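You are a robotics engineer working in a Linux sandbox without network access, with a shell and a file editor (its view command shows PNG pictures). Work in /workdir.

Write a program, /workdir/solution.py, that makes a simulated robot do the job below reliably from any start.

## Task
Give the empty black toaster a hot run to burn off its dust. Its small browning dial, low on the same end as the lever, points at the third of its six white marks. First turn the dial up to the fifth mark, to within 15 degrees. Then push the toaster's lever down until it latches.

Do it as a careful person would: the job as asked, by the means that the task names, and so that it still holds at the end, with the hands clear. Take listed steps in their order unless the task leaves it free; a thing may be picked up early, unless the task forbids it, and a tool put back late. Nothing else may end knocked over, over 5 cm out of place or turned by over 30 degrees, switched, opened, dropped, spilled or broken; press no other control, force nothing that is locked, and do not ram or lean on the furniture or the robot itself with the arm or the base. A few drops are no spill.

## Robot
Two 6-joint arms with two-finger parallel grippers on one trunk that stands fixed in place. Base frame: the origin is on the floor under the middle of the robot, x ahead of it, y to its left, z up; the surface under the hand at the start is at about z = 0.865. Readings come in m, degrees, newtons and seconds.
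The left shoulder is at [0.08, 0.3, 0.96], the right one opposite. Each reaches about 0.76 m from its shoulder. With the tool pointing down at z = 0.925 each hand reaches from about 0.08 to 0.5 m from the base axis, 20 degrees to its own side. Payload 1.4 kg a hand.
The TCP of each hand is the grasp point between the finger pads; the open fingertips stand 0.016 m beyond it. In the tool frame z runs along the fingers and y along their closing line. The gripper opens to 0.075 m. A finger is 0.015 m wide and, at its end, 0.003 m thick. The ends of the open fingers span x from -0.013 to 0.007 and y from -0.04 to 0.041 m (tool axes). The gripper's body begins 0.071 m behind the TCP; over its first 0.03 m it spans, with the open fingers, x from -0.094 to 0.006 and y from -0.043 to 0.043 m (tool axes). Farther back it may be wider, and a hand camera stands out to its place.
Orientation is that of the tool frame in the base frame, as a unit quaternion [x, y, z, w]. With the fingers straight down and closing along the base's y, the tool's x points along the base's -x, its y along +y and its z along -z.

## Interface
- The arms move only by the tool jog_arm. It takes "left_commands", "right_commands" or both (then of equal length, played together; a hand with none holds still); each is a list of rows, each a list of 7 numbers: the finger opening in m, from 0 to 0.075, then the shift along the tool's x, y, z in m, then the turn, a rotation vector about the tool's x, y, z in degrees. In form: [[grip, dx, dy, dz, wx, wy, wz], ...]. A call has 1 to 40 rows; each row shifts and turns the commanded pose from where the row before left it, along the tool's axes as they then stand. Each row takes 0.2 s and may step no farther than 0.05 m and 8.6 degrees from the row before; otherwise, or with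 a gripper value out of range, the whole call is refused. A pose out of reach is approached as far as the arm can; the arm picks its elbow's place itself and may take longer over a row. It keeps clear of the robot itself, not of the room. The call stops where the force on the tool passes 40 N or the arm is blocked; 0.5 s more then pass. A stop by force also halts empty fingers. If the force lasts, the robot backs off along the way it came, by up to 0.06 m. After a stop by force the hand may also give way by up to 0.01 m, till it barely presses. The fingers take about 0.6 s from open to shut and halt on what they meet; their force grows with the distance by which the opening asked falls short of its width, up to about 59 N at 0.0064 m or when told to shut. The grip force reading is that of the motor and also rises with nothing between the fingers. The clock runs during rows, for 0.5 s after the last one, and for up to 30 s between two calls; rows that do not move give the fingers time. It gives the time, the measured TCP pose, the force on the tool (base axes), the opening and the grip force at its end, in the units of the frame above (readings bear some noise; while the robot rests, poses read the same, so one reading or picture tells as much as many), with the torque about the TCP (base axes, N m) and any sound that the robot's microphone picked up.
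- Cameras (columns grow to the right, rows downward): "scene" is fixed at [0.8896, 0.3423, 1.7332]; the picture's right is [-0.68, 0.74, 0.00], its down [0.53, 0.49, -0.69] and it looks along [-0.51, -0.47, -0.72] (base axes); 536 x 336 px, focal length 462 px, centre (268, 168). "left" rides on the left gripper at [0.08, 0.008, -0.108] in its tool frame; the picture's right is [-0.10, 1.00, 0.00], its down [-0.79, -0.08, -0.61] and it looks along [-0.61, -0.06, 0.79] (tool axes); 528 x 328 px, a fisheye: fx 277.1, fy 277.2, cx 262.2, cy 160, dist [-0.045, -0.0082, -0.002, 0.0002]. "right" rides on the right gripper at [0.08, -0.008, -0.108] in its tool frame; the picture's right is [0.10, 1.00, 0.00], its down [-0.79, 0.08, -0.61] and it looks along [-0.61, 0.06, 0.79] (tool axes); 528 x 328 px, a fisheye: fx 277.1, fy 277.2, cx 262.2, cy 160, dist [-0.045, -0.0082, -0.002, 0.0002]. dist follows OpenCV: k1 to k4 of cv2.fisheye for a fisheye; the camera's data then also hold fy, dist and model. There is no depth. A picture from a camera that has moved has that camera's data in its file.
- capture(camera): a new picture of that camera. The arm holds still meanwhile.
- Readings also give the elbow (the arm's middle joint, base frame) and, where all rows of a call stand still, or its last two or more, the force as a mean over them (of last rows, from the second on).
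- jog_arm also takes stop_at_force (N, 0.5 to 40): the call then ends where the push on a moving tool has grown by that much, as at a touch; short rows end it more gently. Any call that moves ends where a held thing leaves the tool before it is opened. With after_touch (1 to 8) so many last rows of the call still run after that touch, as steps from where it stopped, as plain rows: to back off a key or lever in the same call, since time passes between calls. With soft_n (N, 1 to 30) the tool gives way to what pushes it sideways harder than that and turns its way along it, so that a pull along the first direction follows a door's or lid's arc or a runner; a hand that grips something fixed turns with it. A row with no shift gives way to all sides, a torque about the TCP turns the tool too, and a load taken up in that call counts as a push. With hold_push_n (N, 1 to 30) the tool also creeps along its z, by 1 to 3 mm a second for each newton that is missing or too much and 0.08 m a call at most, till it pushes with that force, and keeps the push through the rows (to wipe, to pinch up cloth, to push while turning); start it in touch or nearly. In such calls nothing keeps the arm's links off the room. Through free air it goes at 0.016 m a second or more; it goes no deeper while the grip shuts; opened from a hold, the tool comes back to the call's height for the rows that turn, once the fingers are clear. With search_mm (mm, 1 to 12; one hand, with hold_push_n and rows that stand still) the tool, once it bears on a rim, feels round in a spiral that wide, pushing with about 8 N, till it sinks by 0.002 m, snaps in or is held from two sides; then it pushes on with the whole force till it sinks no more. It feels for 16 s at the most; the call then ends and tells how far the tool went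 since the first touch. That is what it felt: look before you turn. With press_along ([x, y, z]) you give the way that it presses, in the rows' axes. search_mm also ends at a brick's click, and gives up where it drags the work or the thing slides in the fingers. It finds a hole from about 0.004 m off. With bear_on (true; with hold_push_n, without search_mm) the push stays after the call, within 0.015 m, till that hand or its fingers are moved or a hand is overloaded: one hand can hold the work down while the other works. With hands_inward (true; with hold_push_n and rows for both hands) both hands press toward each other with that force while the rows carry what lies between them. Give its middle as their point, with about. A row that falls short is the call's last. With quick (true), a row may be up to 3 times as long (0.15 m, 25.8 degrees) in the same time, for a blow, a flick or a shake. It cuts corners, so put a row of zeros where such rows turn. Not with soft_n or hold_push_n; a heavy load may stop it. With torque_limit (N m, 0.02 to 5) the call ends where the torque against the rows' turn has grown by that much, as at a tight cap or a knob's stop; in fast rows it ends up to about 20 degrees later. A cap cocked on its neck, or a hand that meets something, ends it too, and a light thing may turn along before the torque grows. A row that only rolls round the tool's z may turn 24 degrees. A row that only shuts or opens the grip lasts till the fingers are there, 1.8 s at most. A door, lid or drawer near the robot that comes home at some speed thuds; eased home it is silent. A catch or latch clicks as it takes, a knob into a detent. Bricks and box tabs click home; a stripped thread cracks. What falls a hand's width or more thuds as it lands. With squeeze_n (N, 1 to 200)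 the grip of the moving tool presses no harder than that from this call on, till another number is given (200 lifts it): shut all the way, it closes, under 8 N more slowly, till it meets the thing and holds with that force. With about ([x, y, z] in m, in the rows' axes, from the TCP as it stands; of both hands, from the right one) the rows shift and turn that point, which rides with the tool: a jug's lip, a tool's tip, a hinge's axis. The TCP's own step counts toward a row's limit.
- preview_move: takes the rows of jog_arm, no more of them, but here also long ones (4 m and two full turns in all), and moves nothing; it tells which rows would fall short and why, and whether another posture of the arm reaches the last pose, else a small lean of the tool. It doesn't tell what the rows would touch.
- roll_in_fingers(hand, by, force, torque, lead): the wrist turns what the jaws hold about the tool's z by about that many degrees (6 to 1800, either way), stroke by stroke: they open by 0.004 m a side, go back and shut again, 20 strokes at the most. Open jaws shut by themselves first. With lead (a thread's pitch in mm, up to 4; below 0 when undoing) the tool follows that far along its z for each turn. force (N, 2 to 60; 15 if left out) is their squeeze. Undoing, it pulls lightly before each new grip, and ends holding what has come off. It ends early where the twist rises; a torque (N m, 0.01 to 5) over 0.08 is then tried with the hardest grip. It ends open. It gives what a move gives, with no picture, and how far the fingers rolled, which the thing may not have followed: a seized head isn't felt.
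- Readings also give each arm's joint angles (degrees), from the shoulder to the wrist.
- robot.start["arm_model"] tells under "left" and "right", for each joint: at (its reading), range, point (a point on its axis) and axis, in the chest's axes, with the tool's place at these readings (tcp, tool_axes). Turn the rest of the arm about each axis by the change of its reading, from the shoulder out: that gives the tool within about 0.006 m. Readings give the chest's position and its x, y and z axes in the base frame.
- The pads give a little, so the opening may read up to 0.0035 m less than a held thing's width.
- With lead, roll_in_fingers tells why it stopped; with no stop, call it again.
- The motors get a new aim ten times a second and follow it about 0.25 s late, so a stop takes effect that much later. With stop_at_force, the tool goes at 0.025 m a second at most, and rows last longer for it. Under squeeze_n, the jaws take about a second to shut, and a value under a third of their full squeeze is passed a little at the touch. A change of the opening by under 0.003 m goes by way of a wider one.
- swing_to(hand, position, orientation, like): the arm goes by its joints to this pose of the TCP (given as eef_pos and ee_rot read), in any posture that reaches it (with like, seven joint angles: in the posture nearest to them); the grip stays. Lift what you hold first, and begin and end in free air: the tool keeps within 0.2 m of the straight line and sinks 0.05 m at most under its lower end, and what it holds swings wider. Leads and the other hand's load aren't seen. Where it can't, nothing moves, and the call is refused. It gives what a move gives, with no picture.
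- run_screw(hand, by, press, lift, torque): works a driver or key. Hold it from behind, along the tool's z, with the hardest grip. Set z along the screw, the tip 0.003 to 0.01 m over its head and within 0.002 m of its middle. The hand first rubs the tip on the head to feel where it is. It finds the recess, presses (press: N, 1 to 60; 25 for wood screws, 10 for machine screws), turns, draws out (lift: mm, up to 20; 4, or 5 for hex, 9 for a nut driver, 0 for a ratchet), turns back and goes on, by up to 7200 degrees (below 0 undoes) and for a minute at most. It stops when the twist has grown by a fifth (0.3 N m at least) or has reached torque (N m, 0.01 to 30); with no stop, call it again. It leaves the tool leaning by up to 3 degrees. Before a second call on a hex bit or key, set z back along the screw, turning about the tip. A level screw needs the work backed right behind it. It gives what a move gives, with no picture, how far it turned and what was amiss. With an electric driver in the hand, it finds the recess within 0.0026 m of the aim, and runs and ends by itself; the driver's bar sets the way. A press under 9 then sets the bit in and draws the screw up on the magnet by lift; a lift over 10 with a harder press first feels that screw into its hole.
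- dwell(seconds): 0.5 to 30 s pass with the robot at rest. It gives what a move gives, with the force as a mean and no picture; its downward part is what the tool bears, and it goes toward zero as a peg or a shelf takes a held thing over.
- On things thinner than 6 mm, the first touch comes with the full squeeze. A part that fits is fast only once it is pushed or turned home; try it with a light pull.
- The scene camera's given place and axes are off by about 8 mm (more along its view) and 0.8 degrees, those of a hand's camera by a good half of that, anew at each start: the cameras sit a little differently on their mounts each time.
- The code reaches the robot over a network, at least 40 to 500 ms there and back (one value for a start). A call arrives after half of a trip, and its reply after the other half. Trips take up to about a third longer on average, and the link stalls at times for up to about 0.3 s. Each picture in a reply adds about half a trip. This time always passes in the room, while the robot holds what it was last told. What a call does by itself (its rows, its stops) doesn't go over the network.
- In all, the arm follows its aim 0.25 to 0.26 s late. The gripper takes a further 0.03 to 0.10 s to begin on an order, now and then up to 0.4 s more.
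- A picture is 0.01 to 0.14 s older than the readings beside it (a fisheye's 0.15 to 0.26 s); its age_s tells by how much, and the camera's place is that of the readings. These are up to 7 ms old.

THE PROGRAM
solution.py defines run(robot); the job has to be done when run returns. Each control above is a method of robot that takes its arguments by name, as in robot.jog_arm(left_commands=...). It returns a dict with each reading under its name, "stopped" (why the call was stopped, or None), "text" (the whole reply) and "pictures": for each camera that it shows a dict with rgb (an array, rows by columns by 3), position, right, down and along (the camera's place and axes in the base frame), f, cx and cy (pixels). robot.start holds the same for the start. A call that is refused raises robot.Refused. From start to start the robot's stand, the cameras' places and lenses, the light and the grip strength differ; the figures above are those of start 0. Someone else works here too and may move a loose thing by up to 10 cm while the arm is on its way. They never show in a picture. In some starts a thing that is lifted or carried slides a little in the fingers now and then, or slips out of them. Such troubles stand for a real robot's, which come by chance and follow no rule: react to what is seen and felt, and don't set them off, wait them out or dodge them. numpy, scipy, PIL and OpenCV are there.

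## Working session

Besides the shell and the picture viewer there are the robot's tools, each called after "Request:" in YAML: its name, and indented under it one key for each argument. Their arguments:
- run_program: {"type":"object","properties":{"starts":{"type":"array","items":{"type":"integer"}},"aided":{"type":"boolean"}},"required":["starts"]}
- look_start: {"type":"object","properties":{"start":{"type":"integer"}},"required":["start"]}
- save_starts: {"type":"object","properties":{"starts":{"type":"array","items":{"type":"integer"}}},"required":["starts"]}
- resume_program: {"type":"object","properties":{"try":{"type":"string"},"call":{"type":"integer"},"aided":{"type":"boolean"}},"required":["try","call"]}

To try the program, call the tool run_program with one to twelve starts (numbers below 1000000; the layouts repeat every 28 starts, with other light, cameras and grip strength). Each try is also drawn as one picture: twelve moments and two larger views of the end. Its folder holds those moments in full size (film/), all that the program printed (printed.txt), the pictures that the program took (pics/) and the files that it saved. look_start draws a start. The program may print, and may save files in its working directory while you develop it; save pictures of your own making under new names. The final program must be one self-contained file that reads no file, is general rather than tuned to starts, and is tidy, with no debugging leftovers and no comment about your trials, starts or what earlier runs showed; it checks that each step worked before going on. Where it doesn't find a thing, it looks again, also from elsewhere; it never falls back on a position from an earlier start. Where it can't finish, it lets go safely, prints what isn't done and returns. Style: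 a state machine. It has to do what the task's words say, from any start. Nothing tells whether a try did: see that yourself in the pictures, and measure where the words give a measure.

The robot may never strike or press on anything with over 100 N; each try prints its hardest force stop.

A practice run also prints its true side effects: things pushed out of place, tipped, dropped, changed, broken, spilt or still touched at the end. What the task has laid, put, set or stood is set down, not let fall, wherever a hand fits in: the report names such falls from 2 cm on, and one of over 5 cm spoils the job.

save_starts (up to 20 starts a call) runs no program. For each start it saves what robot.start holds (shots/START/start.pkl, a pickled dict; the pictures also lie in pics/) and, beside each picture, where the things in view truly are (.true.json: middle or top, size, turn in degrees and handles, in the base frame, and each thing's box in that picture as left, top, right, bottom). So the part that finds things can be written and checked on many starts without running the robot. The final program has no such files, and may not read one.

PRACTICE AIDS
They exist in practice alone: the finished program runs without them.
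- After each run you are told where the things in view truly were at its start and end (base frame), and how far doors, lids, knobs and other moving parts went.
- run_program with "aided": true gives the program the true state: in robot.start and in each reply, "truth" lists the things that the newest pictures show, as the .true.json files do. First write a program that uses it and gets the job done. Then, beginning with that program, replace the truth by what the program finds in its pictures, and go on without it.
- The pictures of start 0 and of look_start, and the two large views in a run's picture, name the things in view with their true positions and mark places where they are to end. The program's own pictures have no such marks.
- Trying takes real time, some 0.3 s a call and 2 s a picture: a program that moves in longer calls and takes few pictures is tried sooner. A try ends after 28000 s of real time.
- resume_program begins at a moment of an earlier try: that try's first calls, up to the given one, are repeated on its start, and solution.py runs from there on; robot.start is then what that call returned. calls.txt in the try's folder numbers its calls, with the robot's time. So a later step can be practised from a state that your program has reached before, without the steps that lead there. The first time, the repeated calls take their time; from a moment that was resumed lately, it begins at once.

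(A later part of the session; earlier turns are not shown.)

Request:
run_program:
  starts: [280,563,1126,5609,28012,280015,777777,424242,91234,31337,650003,999983]

```text
start 280: the program ran to its end; ended at 104 s after 73 calls; force stops 0; side effects: none; picture: runs/012_start280/film.png
truly, at the start (base frame, m): toaster browning dial middle [0.549, -0.04, 0.903], turned to 100.0 degrees (shut 0.0, open 250.0); toaster lever middle [0.642, -0.104, 0.991], slid to -0.0 (shut 0.0, open 0.076); toaster middle [0.662, -0.128, 0.96], turned -140.0 degrees; slice of bread middle [0.644, -0.51, 0.894]; measuring jug middle [0.655, 0.49, 0.937], turned -130.0 degrees; toaster cancel button middle [0.597, -0.004, 0.903], slid to -0.0 (shut 0.0, open 0.002); wooden board middle [0.735, -0.53, 0.876], turned -2.0 degrees; rice beaker middle [0.815, 0.4, 0.92], turned -90.0 degrees; mug middle [0.62, 0.665, 0.912], turned -150.0 degrees; teaspoon middle [0.75, 0.58, 0.872], turned -85.0 degrees
truly, at the end (base frame, m): toaster browning dial middle [0.549, -0.04, 0.903], turned to 200.2 degrees (shut 0.0, open 250.0); toaster lever middle [0.642, -0.104, 0.916], slid to 0.0754 (shut 0.0, open 0.076); toaster cancel button middle [0.597, -0.004, 0.903], slid to -0.0 (shut 0.0, open 0.002); toaster middle [0.662, -0.128, 0.96], turned -140.0 degrees; slice of bread middle [0.644, -0.51, 0.894]; wooden board middle [0.735, -0.53, 0.876], turned -2.0 degrees; spray bottle trigger middle [0.899, 0.133, 1.09], turned to -0.0 degrees (shut 0.0, open 20.0)
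truly, parts that move: toaster browning dial turns from 0 (shut) to 250 (open) degrees: 100 at the start, 100 to 200.5 on the way, 200.2 at the end; toaster lever slides from 0 (shut) to 76 (open) mm: -0 at the start, -0 to 75.7 on the way, 75.4 at the end; toaster cancel button slides from 0 (shut) to 2 (open) mm: -0 at the start, -0 to -0 on the way, -0 at the end; dial turns from 0 (shut) to 355 (open) degrees: 0 at the start, 0 to 0 on the way, 0 at the end; spray bottle trigger turns from 0 (shut) to 20 (open) degrees: -0 at the start, -0 to -0 on the way, -0 at the end
Done: the dial is at its fifth mark and the lever is latched.

start 563: the program ran to its end; ended at 103 s after 75 calls; force stops 0; side effects: none; picture: runs/012_start563/film.png
truly, at the start (base frame, m): toaster browning dial middle [0.549, -0.04, 0.903], turned to 100.0 degrees (shut 0.0, open 250.0); toaster lever middle [0.642, -0.104, 0.991], slid to -0.0 (shut 0.0, open 0.076); slice of bread middle [0.644, -0.51, 0.894]; toaster middle [0.662, -0.128, 0.96], turned -140.0 degrees; measuring jug middle [0.655, 0.49, 0.937], turned -130.0 degrees; toaster cancel button middle [0.597, -0.004, 0.903], slid to -0.0 (shut 0.0, open 0.002); wooden board middle [0.735, -0.53, 0.876], turned -2.0 degrees; rice beaker middle [0.815, 0.4, 0.92], turned -90.0 degrees; mug middle [0.62, 0.665, 0.912], turned -150.0 degrees; teaspoon middle [0.75, 0.58, 0.872], turned -85.0 degrees
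truly, at the end (base frame, m): toaster browning dial middle [0.549, -0.04, 0.903], turned to 200.1 degrees (shut 0.0, open 250.0); toaster lever middle [0.642, -0.104, 0.916], slid to 0.0754 (shut 0.0, open 0.076); toaster cancel button middle [0.597, -0.004, 0.903], slid to -0.0 (shut 0.0, open 0.002); toaster middle [0.662, -0.128, 0.96], turned -140.0 degrees; slice of bread middle [0.644, -0.51, 0.894]; wooden board middle [0.735, -0.53, 0.876], turned -2.0 degrees; spray bottle trigger middle [0.899, 0.133, 1.09], turned to -0.0 degrees (shut 0.0, open 20.0)
truly, parts that move: toaster browning dial turns from 0 (shut) to 250 (open) degrees: 100 at the start, 100 to 201.1 on the way, 200.1 at the end; toaster lever slides from 0 (shut) to 76 (open) mm: -0 at the start, -0 to 75.9 on the way, 75.4 at the end; toaster cancel button slides from 0 (shut) to 2 (open) mm: -0 at the start, -0 to -0 on the way, -0 at the end; dial turns from 0 (shut) to 355 (open) degrees: 0 at the start, 0 to 0 on the way, 0 at the end; spray bottle trigger turns from 0 (shut) to 20 (open) degrees: -0 at the start, -0 to -0 on the way, -0 at the end
Done: the dial is at its fifth mark and the lever is latched.

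start 1126: the program ran to its end; ended at 96 s after 75 calls; force stops 0; side effects: none; picture: runs/012_start1126/film.png
truly, at the start (base frame, m): toaster browning dial middle [0.549, -0.04, 0.903], turned to 100.0 degrees (shut 0.0, open 250.0); toaster lever middle [0.642, -0.104, 0.991], slid to -0.0 (shut 0.0, open 0.076); toaster middle [0.662, -0.128, 0.96], turned -140.0 degrees; slice of bread middle [0.644, -0.51, 0.894]; measuring jug middle [0.655, 0.49, 0.937], turned -130.0 degrees; toaster cancel button middle [0.597, -0.004, 0.903], slid to -0.0 (shut 0.0, open 0.002); wooden board middle [0.735, -0.53, 0.876], turned -2.0 degrees; rice beaker middle [0.815, 0.4, 0.92], turned -90.0 degrees; mug middle [0.62, 0.665, 0.912], turned -150.0 degrees; teaspoon middle [0.75, 0.58, 0.872], turned -85.0 degrees
truly, at the end (base frame, m): toaster browning dial middle [0.549, -0.04, 0.903], turned to 200.2 degrees (shut 0.0, open 250.0); toaster lever middle [0.642, -0.104, 0.916], slid to 0.0754 (shut 0.0, open 0.076); toaster cancel button middle [0.597, -0.004, 0.903], slid to -0.0 (shut 0.0, open 0.002); toaster middle [0.662, -0.128, 0.96], turned -140.0 degrees; slice of bread middle [0.644, -0.51, 0.894]; wooden board middle [0.735, -0.53, 0.876], turned -2.0 degrees; spray bottle trigger middle [0.899, 0.133, 1.09], turned to -0.0 degrees (shut 0.0, open 20.0)
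truly, parts that move: toaster browning dial turns from 0 (shut) to 250 (open) degrees: 100 at the start, 100 to 201.2 on the way, 200.2 at the end; toaster lever slides from 0 (shut) to 76 (open) mm: -0 at the start, -0 to 75.7 on the way, 75.4 at the end; toaster cancel button slides from 0 (shut) to 2 (open) mm: -0 at the start, -0 to -0 on the way, -0 at the end; dial turns from 0 (shut) to 355 (open) degrees: 0 at the start, 0 to 0 on the way, 0 at the end; spray bottle trigger turns from 0 (shut) to 20 (open) degrees: -0 at the start, -0 to -0 on the way, -0 at the end
Done: the dial is at its fifth mark and the lever is latched.

start 5609: the program ran to its end; ended at 101 s after 75 calls; force stops 0; side effects: none; picture: runs/012_start5609/film.png
truly, at the start (base frame, m): toaster browning dial middle [0.549, -0.04, 0.903], turned to 100.0 degrees (shut 0.0, open 250.0); toaster lever middle [0.642, -0.104, 0.991], slid to -0.0 (shut 0.0, open 0.076); slice of bread middle [0.644, -0.51, 0.894]; toaster middle [0.662, -0.128, 0.96], turned -140.0 degrees; measuring jug middle [0.655, 0.49, 0.937], turned -130.0 degrees; toaster cancel button middle [0.597, -0.004, 0.903], slid to -0.0 (shut 0.0, open 0.002); wooden board middle [0.735, -0.53, 0.876], turned -2.0 degrees; rice beaker middle [0.815, 0.4, 0.92], turned -90.0 degrees; mug middle [0.62, 0.665, 0.912], turned -150.0 degrees; teaspoon middle [0.75, 0.58, 0.872], turned -85.0 degrees
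truly, at the end (base frame, m): toaster browning dial middle [0.549, -0.04, 0.903], turned to 199.8 degrees (shut 0.0, open 250.0); toaster lever middle [0.642, -0.104, 0.916], slid to 0.0754 (shut 0.0, open 0.076); toaster cancel button middle [0.597, -0.004, 0.903], slid to -0.0 (shut 0.0, open 0.002); toaster middle [0.662, -0.128, 0.96], turned -140.0 degrees; slice of bread middle [0.644, -0.51, 0.894]; wooden board middle [0.735, -0.53, 0.876], turned -2.0 degrees; spray bottle trigger middle [0.899, 0.133, 1.09], turned to -0.0 degrees (shut 0.0, open 20.0)
truly, parts that move: toaster browning dial turns from 0 (shut) to 250 (open) degrees: 100 at the start, 100 to 199.8 on the way, 199.8 at the end; toaster lever slides from 0 (shut) to 76 (open) mm: -0 at the start, -0 to 75.8 on the way, 75.4 at the end; toaster cancel button slides from 0 (shut) to 2 (open) mm: -0 at the start, -0 to -0 on the way, -0 at the end; dial turns from 0 (shut) to 355 (open) degrees: 0 at the start, 0 to 0 on the way, 0 at the end; spray bottle trigger turns from 0 (shut) to 20 (open) degrees: -0 at the start, -0 to -0 on the way, -0 at the end
Done: the dial is at its fifth mark and the lever is latched.

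start 28012: the program ran to its end; ended at 108 s after 73 calls; force stops 0; side effects: none; picture: runs/012_start28012/film.png
truly, at the start (base frame, m): toaster browning dial middle [0.549, -0.04, 0.903], turned to 100.0 degrees (shut 0.0, open 250.0); toaster lever middle [0.642, -0.104, 0.991], slid to -0.0 (shut 0.0, open 0.076); toaster middle [0.662, -0.128, 0.96], turned -140.0 degrees; slice of bread middle [0.644, -0.51, 0.894]; measuring jug middle [0.655, 0.49, 0.937], turned -130.0 degrees; toaster cancel button middle [0.597, -0.004, 0.903], slid to -0.0 (shut 0.0, open 0.002); wooden board middle [0.735, -0.53, 0.876], turned -2.0 degrees; rice beaker middle [0.815, 0.4, 0.92], turned -90.0 degrees; teaspoon middle [0.75, 0.58, 0.872], turned -85.0 degrees; mug middle [0.62, 0.665, 0.912], turned -150.0 degrees
truly, at the end (base frame, m): toaster browning dial middle [0.549, -0.04, 0.903], turned to 199.8 degrees (shut 0.0, open 250.0); toaster lever middle [0.642, -0.104, 0.916], slid to 0.0754 (shut 0.0, open 0.076); toaster cancel button middle [0.597, -0.004, 0.903], slid to -0.0 (shut 0.0, open 0.002); toaster middle [0.662, -0.128, 0.96], turned -140.0 degrees; slice of bread middle [0.644, -0.51, 0.894]; wooden board middle [0.735, -0.53, 0.876], turned -2.0 degrees; spray bottle trigger middle [0.899, 0.133, 1.09], turned to -0.0 degrees (shut 0.0, open 20.0)
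truly, parts that move: toaster browning dial turns from 0 (shut) to 250 (open) degrees: 100 at the start, 100 to 199.8 on the way, 199.8 at the end; toaster lever slides from 0 (shut) to 76 (open) mm: -0 at the start, -0 to 75.7 on the way, 75.4 at the end; toaster cancel button slides from 0 (shut) to 2 (open) mm: -0 at the start, -0 to -0 on the way, -0 at the end; dial turns from 0 (shut) to 355 (open) degrees: 0 at the start, 0 to 0 on the way, 0 at the end; spray bottle trigger turns from 0 (shut) to 20 (open) degrees: -0 at the start, -0 to -0 on the way, -0 at the end
Done: the dial is at its fifth mark and the lever is latched.

start 280015: the program ran to its end; ended at 97 s after 73 calls; force stops 0; side effects: none; picture: runs/012_start280015/film.png
truly, at the start (base frame, m): toaster browning dial middle [0.549, -0.04, 0.903], turned to 100.0 degrees (shut 0.0, open 250.0); toaster lever middle [0.642, -0.104, 0.991], slid to -0.0 (shut 0.0, open 0.076); linen drawer middle [0.52, -0.063, 0.746], slid to -0.0 (shut 0.0, open 0.38); toaster middle [0.662, -0.128, 0.96], turned -140.0 degrees; slice of bread middle [0.644, -0.51, 0.894]; measuring jug middle [0.655, 0.49, 0.937], turned -130.0 degrees; cutlery drawer middle [0.52, 0.597, 0.746], slid to 0.0 (shut 0.0, open 0.38); toaster cancel button middle [0.597, -0.004, 0.903], slid to -0.0 (shut 0.0, open 0.002); wooden board middle [0.735, -0.53, 0.876], turned -2.0 degrees; rice beaker middle [0.815, 0.4, 0.92], turned -90.0 degrees; mug middle [0.62, 0.665, 0.912], turned -150.0 degrees; teaspoon middle [0.75, 0.58, 0.872], turned -85.0 degrees
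truly, at the end (base frame, m): toaster browning dial middle [0.549, -0.04, 0.903], turned to 200.2 degrees (shut 0.0, open 250.0); toaster lever middle [0.642, -0.104, 0.916], slid to 0.0754 (shut 0.0, open 0.076); toaster cancel button middle [0.597, -0.004, 0.903], slid to -0.0 (shut 0.0, open 0.002); toaster middle [0.662, -0.128, 0.96], turned -140.0 degrees; linen drawer middle [0.52, -0.063, 0.746], slid to -0.0 (shut 0.0, open 0.38); slice of bread middle [0.644, -0.51, 0.894]; wooden board middle [0.735, -0.53, 0.876], turned -2.0 degrees; spray bottle trigger middle [0.899, 0.133, 1.09], turned to -0.0 degrees (shut 0.0, open 20.0)
truly, parts that move: toaster browning dial turns from 0 (shut) to 250 (open) degrees: 100 at the start, 100 to 200.6 on the way, 200.2 at the end; toaster lever slides from 0 (shut) to 76 (open) mm: -0 at the start, -0 to 75.7 on the way, 75.4 at the end; linen drawer slides from 0 (shut) to 380 (open) mm: -0 at the start, -0 to -0 on the way, -0 at the end; cutlery drawer slides from 0 (shut) to 380 (open) mm: 0 at the start, 0 to 0 on the way, 0 at the end; toaster cancel button slides from 0 (shut) to 2 (open) mm: -0 at the start, -0 to -0 on the way, -0 at the end; dial turns from 0 (shut) to 355 (open) degrees: 0 at the start, 0 to 0 on the way, 0 at the end; spray bottle trigger turns from 0 (shut) to 20 (open) degrees: -0 at the start, -0 to -0 on the way, -0 at the end
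Done: the dial is at its fifth mark and the lever is latched.

start 777777: the program ran to its end; ended at 96 s after 73 calls; force stops 0; side effects: none; picture: runs/012_start777777/film.png
truly, at the start (base frame, m): toaster browning dial middle [0.599, -0.04, 0.903], turned to 100.0 degrees (shut 0.0, open 250.0); toaster lever middle [0.692, -0.104, 0.991], slid to -0.0 (shut 0.0, open 0.076); linen drawer middle [0.57, -0.063, 0.746], slid to -0.0 (shut 0.0, open 0.38); toaster middle [0.712, -0.128, 0.96], turned -140.0 degrees; slice of bread middle [0.694, -0.51, 0.894]; measuring jug middle [0.705, 0.49, 0.937], turned -130.0 degrees; cutlery drawer middle [0.57, 0.597, 0.746], slid to 0.0 (shut 0.0, open 0.38); toaster cancel button middle [0.647, -0.004, 0.903], slid to -0.0 (shut 0.0, open 0.002)
truly, at the end (base frame, m): toaster browning dial middle [0.599, -0.04, 0.903], turned to 200.1 degrees (shut 0.0, open 250.0); toaster lever middle [0.692, -0.104, 0.916], slid to 0.0754 (shut 0.0, open 0.076); toaster cancel button middle [0.647, -0.004, 0.903], slid to -0.0 (shut 0.0, open 0.002); toaster middle [0.712, -0.128, 0.96], turned -140.0 degrees; linen drawer middle [0.57, -0.063, 0.746], slid to -0.0 (shut 0.0, open 0.38); slice of bread middle [0.694, -0.51, 0.894]; spray bottle trigger middle [0.949, 0.133, 1.09], turned to -0.0 degrees (shut 0.0, open 20.0)
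truly, parts that move: toaster browning dial turns from 0 (shut) to 250 (open) degrees: 100 at the start, 100 to 201.3 on the way, 200.1 at the end; toaster lever slides from 0 (shut) to 76 (open) mm: -0 at the start, -0 to 75.8 on the way, 75.4 at the end; linen drawer slides from 0 (shut) to 380 (open) mm: -0 at the start, -0 to -0 on the way, -0 at the end; cutlery drawer slides from 0 (shut) to 380 (open) mm: 0 at the start, 0 to 0 on the way, 0 at the end; toaster cancel button slides from 0 (shut) to 2 (open) mm: -0 at the start, -0 to -0 on the way, -0 at the end; dial turns from 0 (shut) to 355 (open) degrees: 0 at the start, 0 to 0 on the way, 0 at the end; spray bottle trigger turns from 0 (shut) to 20 (open) degrees: -0 at the start, -0 to -0 on the way, -0 at the end
Done: the dial is at its fifth mark and the lever is latched.

start 424242: the program ran to its end; ended at 106 s after 73 calls; force stops 0; side effects: none; picture: runs/012_start424242/film.png
truly, at the start (base frame, m): toaster browning dial middle [0.599, -0.04, 0.903], turned to 100.0 degrees (shut 0.0, open 250.0); toaster lever middle [0.692, -0.104, 0.991], slid to -0.0 (shut 0.0, open 0.076); linen drawer middle [0.57, -0.063, 0.746], slid to -0.0 (shut 0.0, open 0.38); slice of bread middle [0.694, -0.51, 0.894]; toaster middle [0.712, -0.128, 0.96], turned -140.0 degrees; cutlery drawer middle [0.57, 0.597, 0.746], slid to 0.0 (shut 0.0, open 0.38); measuring jug middle [0.705, 0.49, 0.937], turned -130.0 degrees; toaster cancel button middle [0.647, -0.004, 0.903], slid to -0.0 (shut 0.0, open 0.002)
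truly, at the end (base frame, m): toaster browning dial middle [0.599, -0.04, 0.903], turned to 200.2 degrees (shut 0.0, open 250.0); toaster lever middle [0.692, -0.104, 0.916], slid to 0.0754 (shut 0.0, open 0.076); toaster cancel button middle [0.647, -0.004, 0.903], slid to -0.0 (shut 0.0, open 0.002); toaster middle [0.712, -0.128, 0.96], turned -140.0 degrees; linen drawer middle [0.57, -0.063, 0.746], slid to -0.0 (shut 0.0, open 0.38); slice of bread middle [0.694, -0.51, 0.894]; spray bottle trigger middle [0.949, 0.133, 1.09], turned to -0.0 degrees (shut 0.0, open 20.0); wooden board middle [0.785, -0.53, 0.876], turned -2.0 degrees
truly, parts that move: toaster browning dial turns from 0 (shut) to 250 (open) degrees: 100 at the start, 100 to 201.1 on the way, 200.2 at the end; toaster lever slides from 0 (shut) to 76 (open) mm: -0 at the start, -0 to 75.7 on the way, 75.4 at the end; linen drawer slides from 0 (shut) to 380 (open) mm: -0 at the start, -0 to -0 on the way, -0 at the end; cutlery drawer slides from 0 (shut) to 380 (open) mm: 0 at the start, 0 to 0 on the way, 0 at the end; toaster cancel button slides from 0 (shut) to 2 (open) mm: -0 at the start, -0 to -0 on the way, -0 at the end; dial turns from 0 (shut) to 355 (open) degrees: 0 at the start, 0 to 0 on the way, 0 at the end; spray bottle trigger turns from 0 (shut) to 20 (open) degrees: -0 at the start, -0 to -0 on the way, -0 at the end
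Done: the dial is at its fifth mark and the lever is latched.

start 91234: the program ran to its end; ended at 114 s after 75 calls; force stops 0; side effects: none; picture: runs/012_start91234/film.png
truly, at the start (base frame, m): toaster browning dial middle [0.599, -0.09, 0.903], turned to 100.0 degrees (shut 0.0, open 250.0); toaster lever middle [0.692, -0.154, 0.991], slid to -0.0 (shut 0.0, open 0.076); linen drawer middle [0.57, -0.113, 0.746], slid to -0.0 (shut 0.0, open 0.38); cutlery drawer middle [0.57, 0.547, 0.746], slid to 0.0 (shut 0.0, open 0.38); toaster middle [0.712, -0.178, 0.96], turned -140.0 degrees; measuring jug middle [0.705, 0.44, 0.937], turned -130.0 degrees; toaster cancel button middle [0.647, -0.054, 0.903], slid to -0.0 (shut 0.0, open 0.002); slice of bread middle [0.694, -0.56, 0.894]; mug middle [0.67, 0.615, 0.912], turned -150.0 degrees
truly, at the end (base frame, m): toaster browning dial middle [0.599, -0.09, 0.903], turned to 200.2 degrees (shut 0.0, open 250.0); toaster lever middle [0.692, -0.154, 0.916], slid to 0.0754 (shut 0.0, open 0.076); toaster cancel button middle [0.647, -0.054, 0.903], slid to -0.0 (shut 0.0, open 0.002); linen drawer middle [0.57, -0.113, 0.746], slid to -0.0 (shut 0.0, open 0.38); toaster middle [0.712, -0.178, 0.96], turned -140.0 degrees; slice of bread middle [0.694, -0.56, 0.894]; spray bottle trigger middle [0.949, 0.083, 1.09], turned to -0.0 degrees (shut 0.0, open 20.0)
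truly, parts that move: toaster browning dial turns from 0 (shut) to 250 (open) degrees: 100 at the start, 99.9 to 200.8 on the way, 200.2 at the end; toaster lever slides from 0 (shut) to 76 (open) mm: -0 at the start, -0 to 75.8 on the way, 75.4 at the end; linen drawer slides from 0 (shut) to 380 (open) mm: -0 at the start, -0 to -0 on the way, -0 at the end; cutlery drawer slides from 0 (shut) to 380 (open) mm: 0 at the start, 0 to 0 on the way, 0 at the end; toaster cancel button slides from 0 (shut) to 2 (open) mm: -0 at the start, -0 to -0 on the way, -0 at the end; dial turns from 0 (shut) to 355 (open) degrees: 0 at the start, 0 to 0 on the way, 0 at the end; spray bottle trigger turns from 0 (shut) to 20 (open) degrees: -0 at the start, -0 to -0 on the way, -0 at the end
Done: the dial is at its fifth mark and the lever is latched.

start 31337: the program ran to its end; ended at 120 s after 75 calls; force stops 0; side effects: none; picture: runs/012_start31337/film.png
truly, at the start (base frame, m): toaster browning dial middle [0.599, -0.04, 0.903], turned to 100.0 degrees (shut 0.0, open 250.0); toaster lever middle [0.692, -0.104, 0.991], slid to -0.0 (shut 0.0, open 0.076); linen drawer middle [0.57, -0.063, 0.746], slid to -0.0 (shut 0.0, open 0.38); toaster middle [0.712, -0.128, 0.96], turned -140.0 degrees; slice of bread middle [0.694, -0.51, 0.894]; cutlery drawer middle [0.57, 0.597, 0.746], slid to 0.0 (shut 0.0, open 0.38); measuring jug middle [0.705, 0.49, 0.937], turned -130.0 degrees; toaster cancel button middle [0.647, -0.004, 0.903], slid to -0.0 (shut 0.0, open 0.002)
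truly, at the end (base frame, m): toaster browning dial middle [0.599, -0.04, 0.903], turned to 200.1 degrees (shut 0.0, open 250.0); toaster lever middle [0.692, -0.104, 0.916], slid to 0.0754 (shut 0.0, open 0.076); toaster cancel button middle [0.647, -0.004, 0.903], slid to -0.0 (shut 0.0, open 0.002); toaster middle [0.712, -0.128, 0.96], turned -140.0 degrees; linen drawer middle [0.57, -0.063, 0.746], slid to -0.0 (shut 0.0, open 0.38); slice of bread middle [0.694, -0.51, 0.894]; spray bottle trigger middle [0.949, 0.133, 1.09], turned to -0.0 degrees (shut 0.0, open 20.0)
truly, parts that move: toaster browning dial turns from 0 (shut) to 250 (open) degrees: 100 at the start, 99.9 to 201.5 on the way, 200.1 at the end; toaster lever slides from 0 (shut) to 76 (open) mm: -0 at the start, -0 to 75.9 on the way, 75.4 at the end; linen drawer slides from 0 (shut) to 380 (open) mm: -0 at the start, -0 to -0 on the way, -0 at the end; cutlery drawer slides from 0 (shut) to 380 (open) mm: 0 at the start, 0 to 0 on the way, 0 at the end; toaster cancel button slides from 0 (shut) to 2 (open) mm: -0 at the start, -0 to -0 on the way, -0 at the end; dial turns from 0 (shut) to 355 (open) degrees: 0 at the start, 0 to 0 on the way, 0 at the end; spray bottle trigger turns from 0 (shut) to 20 (open) degrees: -0 at the start, -0 to -0 on the way, -0 at the end
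Done: the dial is at its fifth mark and the lever is latched.

start 650003: the program ran to its end; ended at 114 s after 75 calls; force stops 0; side effects: none; picture: runs/012_start650003/film.png
truly, at the start (base frame, m): toaster browning dial middle [0.599, -0.04, 0.903], turned to 100.0 degrees (shut 0.0, open 250.0); toaster lever middle [0.692, -0.104, 0.991], slid to -0.0 (shut 0.0, open 0.076); linen drawer middle [0.57, -0.063, 0.746], slid to -0.0 (shut 0.0, open 0.38); toaster middle [0.712, -0.128, 0.96], turned -140.0 degrees; slice of bread middle [0.694, -0.51, 0.894]; measuring jug middle [0.705, 0.49, 0.937], turned -130.0 degrees; cutlery drawer middle [0.57, 0.597, 0.746], slid to 0.0 (shut 0.0, open 0.38); toaster cancel button middle [0.647, -0.004, 0.903], slid to -0.0 (shut 0.0, open 0.002)
truly, at the end (base frame, m): toaster browning dial middle [0.599, -0.04, 0.903], turned to 200.1 degrees (shut 0.0, open 250.0); toaster lever middle [0.692, -0.104, 0.916], slid to 0.0754 (shut 0.0, open 0.076); toaster cancel button middle [0.647, -0.004, 0.903], slid to -0.0 (shut 0.0, open 0.002); toaster middle [0.712, -0.128, 0.96], turned -140.0 degrees; linen drawer middle [0.57, -0.063, 0.746], slid to -0.0 (shut 0.0, open 0.38); slice of bread middle [0.694, -0.51, 0.894]; spray bottle trigger middle [0.949, 0.133, 1.09], turned to -0.0 degrees (shut 0.0, open 20.0)
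truly, parts that move: toaster browning dial turns from 0 (shut) to 250 (open) degrees: 100 at the start, 99.9 to 201.7 on the way, 200.1 at the end; toaster lever slides from 0 (shut) to 76 (open) mm: -0 at the start, -0 to 75.9 on the way, 75.4 at the end; linen drawer slides from 0 (shut) to 380 (open) mm: -0 at the start, -0 to -0 on the way, -0 at the end; cutlery drawer slides from 0 (shut) to 380 (open) mm: 0 at the start, 0 to 0 on the way, 0 at the end; toaster cancel button slides from 0 (shut) to 2 (open) mm: -0 at the start, -0 to -0 on the way, -0 at the end; dial turns from 0 (shut) to 355 (open) degrees: 0 at the start, 0 to 0 on the way, 0 at the end; spray bottle trigger turns from 0 (shut) to 20 (open) degrees: -0 at the start, -0 to -0 on the way, -0 at the end
Done: the dial is at its fifth mark and the lever is latched.

start 999983: the program ran to its end; ended at 119 s after 75 calls; force stops 0; side effects: none; picture: runs/012_start999983/film.png
truly, at the start (base frame, m): toaster browning dial middle [0.599, -0.04, 0.903], turned to 100.0 degrees (shut 0.0, open 250.0); toaster lever middle [0.692, -0.104, 0.991], slid to -0.0 (shut 0.0, open 0.076); linen drawer middle [0.57, -0.063, 0.746], slid to -0.0 (shut 0.0, open 0.38); slice of bread middle [0.694, -0.51, 0.894]; toaster middle [0.712, -0.128, 0.96], turned -140.0 degrees; measuring jug middle [0.705, 0.49, 0.937], turned -130.0 degrees; cutlery drawer middle [0.57, 0.597, 0.746], slid to 0.0 (shut 0.0, open 0.38); toaster cancel button middle [0.647, -0.004, 0.903], slid to -0.0 (shut 0.0, open 0.002); wooden board middle [0.785, -0.53, 0.876], turned -2.0 degrees
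truly, at the end (base frame, m): toaster browning dial middle [0.599, -0.04, 0.903], turned to 200.0 degrees (shut 0.0, open 250.0); toaster lever middle [0.692, -0.104, 0.916], slid to 0.0754 (shut 0.0, open 0.076); toaster cancel button middle [0.647, -0.004, 0.903], slid to -0.0 (shut 0.0, open 0.002); toaster middle [0.712, -0.128, 0.96], turned -140.0 degrees; linen drawer middle [0.57, -0.063, 0.746], slid to -0.0 (shut 0.0, open 0.38); slice of bread middle [0.694, -0.51, 0.894]; spray bottle trigger middle [0.949, 0.133, 1.09], turned to -0.0 degrees (shut 0.0, open 20.0); wooden board middle [0.785, -0.53, 0.876], turned -2.0 degrees
truly, parts that move: toaster browning dial turns from 0 (shut) to 250 (open) degrees: 100 at the start, 100 to 202.2 on the way, 200 at the end; toaster lever slides from 0 (shut) to 76 (open) mm: -0 at the start, -0 to 75.9 on the way, 75.4 at the end; linen drawer slides from 0 (shut) to 380 (open) mm: -0 at the start, -0 to -0 on the way, -0 at the end; cutlery drawer slides from 0 (shut) to 380 (open) mm: 0 at the start, 0 to 0 on the way, 0 at the end; toaster cancel button slides from 0 (shut) to 2 (open) mm: -0 at the start, -0 to -0 on the way, -0 at the end; dial turns from 0 (shut) to 355 (open) degrees: 0 at the start, 0 to 0 on the way, 0 at the end; spray bottle trigger turns from 0 (shut) to 20 (open) degrees: -0 at the start, -0 to -0 on the way, -0 at the end
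Done: the dial is at its fifth mark and the lever is latched.
```

```bash
cd /workdir && cmp solution.py dev/core.py && echo same && wc -l solution.py && python -m py_compile solution.py && echo ok && ls runs | tail -20 && grep -nE "open\(|truth|imwrite|\.save\(|pickle" solution.py
```

```text
same
675 solution.py
ok
010_start8
010_start9
011_start100
011_start101
011_start102
011_start103
011_start104
011_start105
012_start1126
012_start280
012_start280015
012_start28012
012_start31337
012_start424242
012_start5609
012_start563
012_start650003
012_start777777
012_start91234
012_start999983
```

View /workdir/runs/012_start999983/film.png

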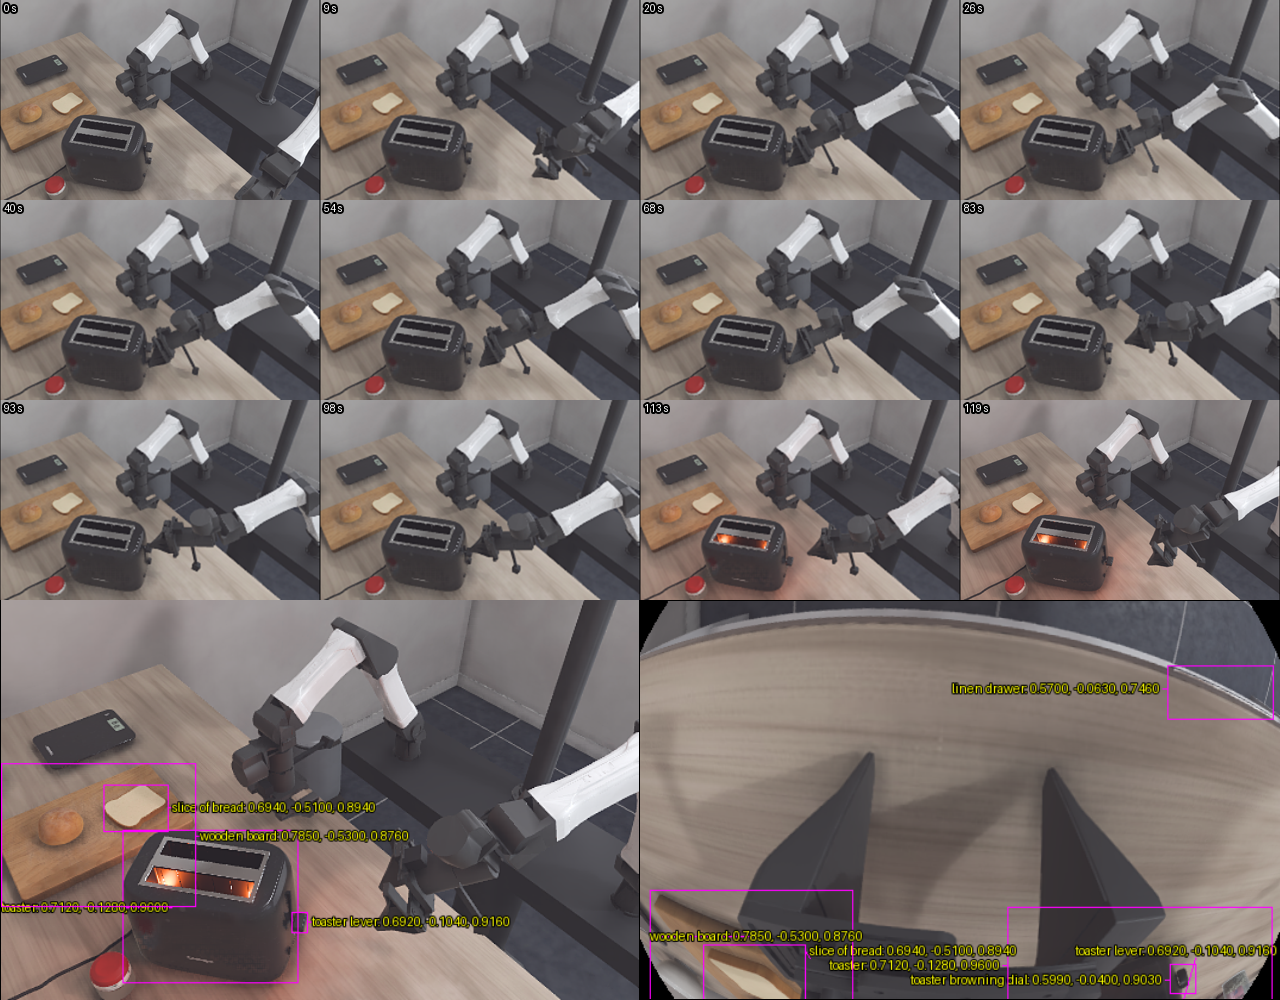

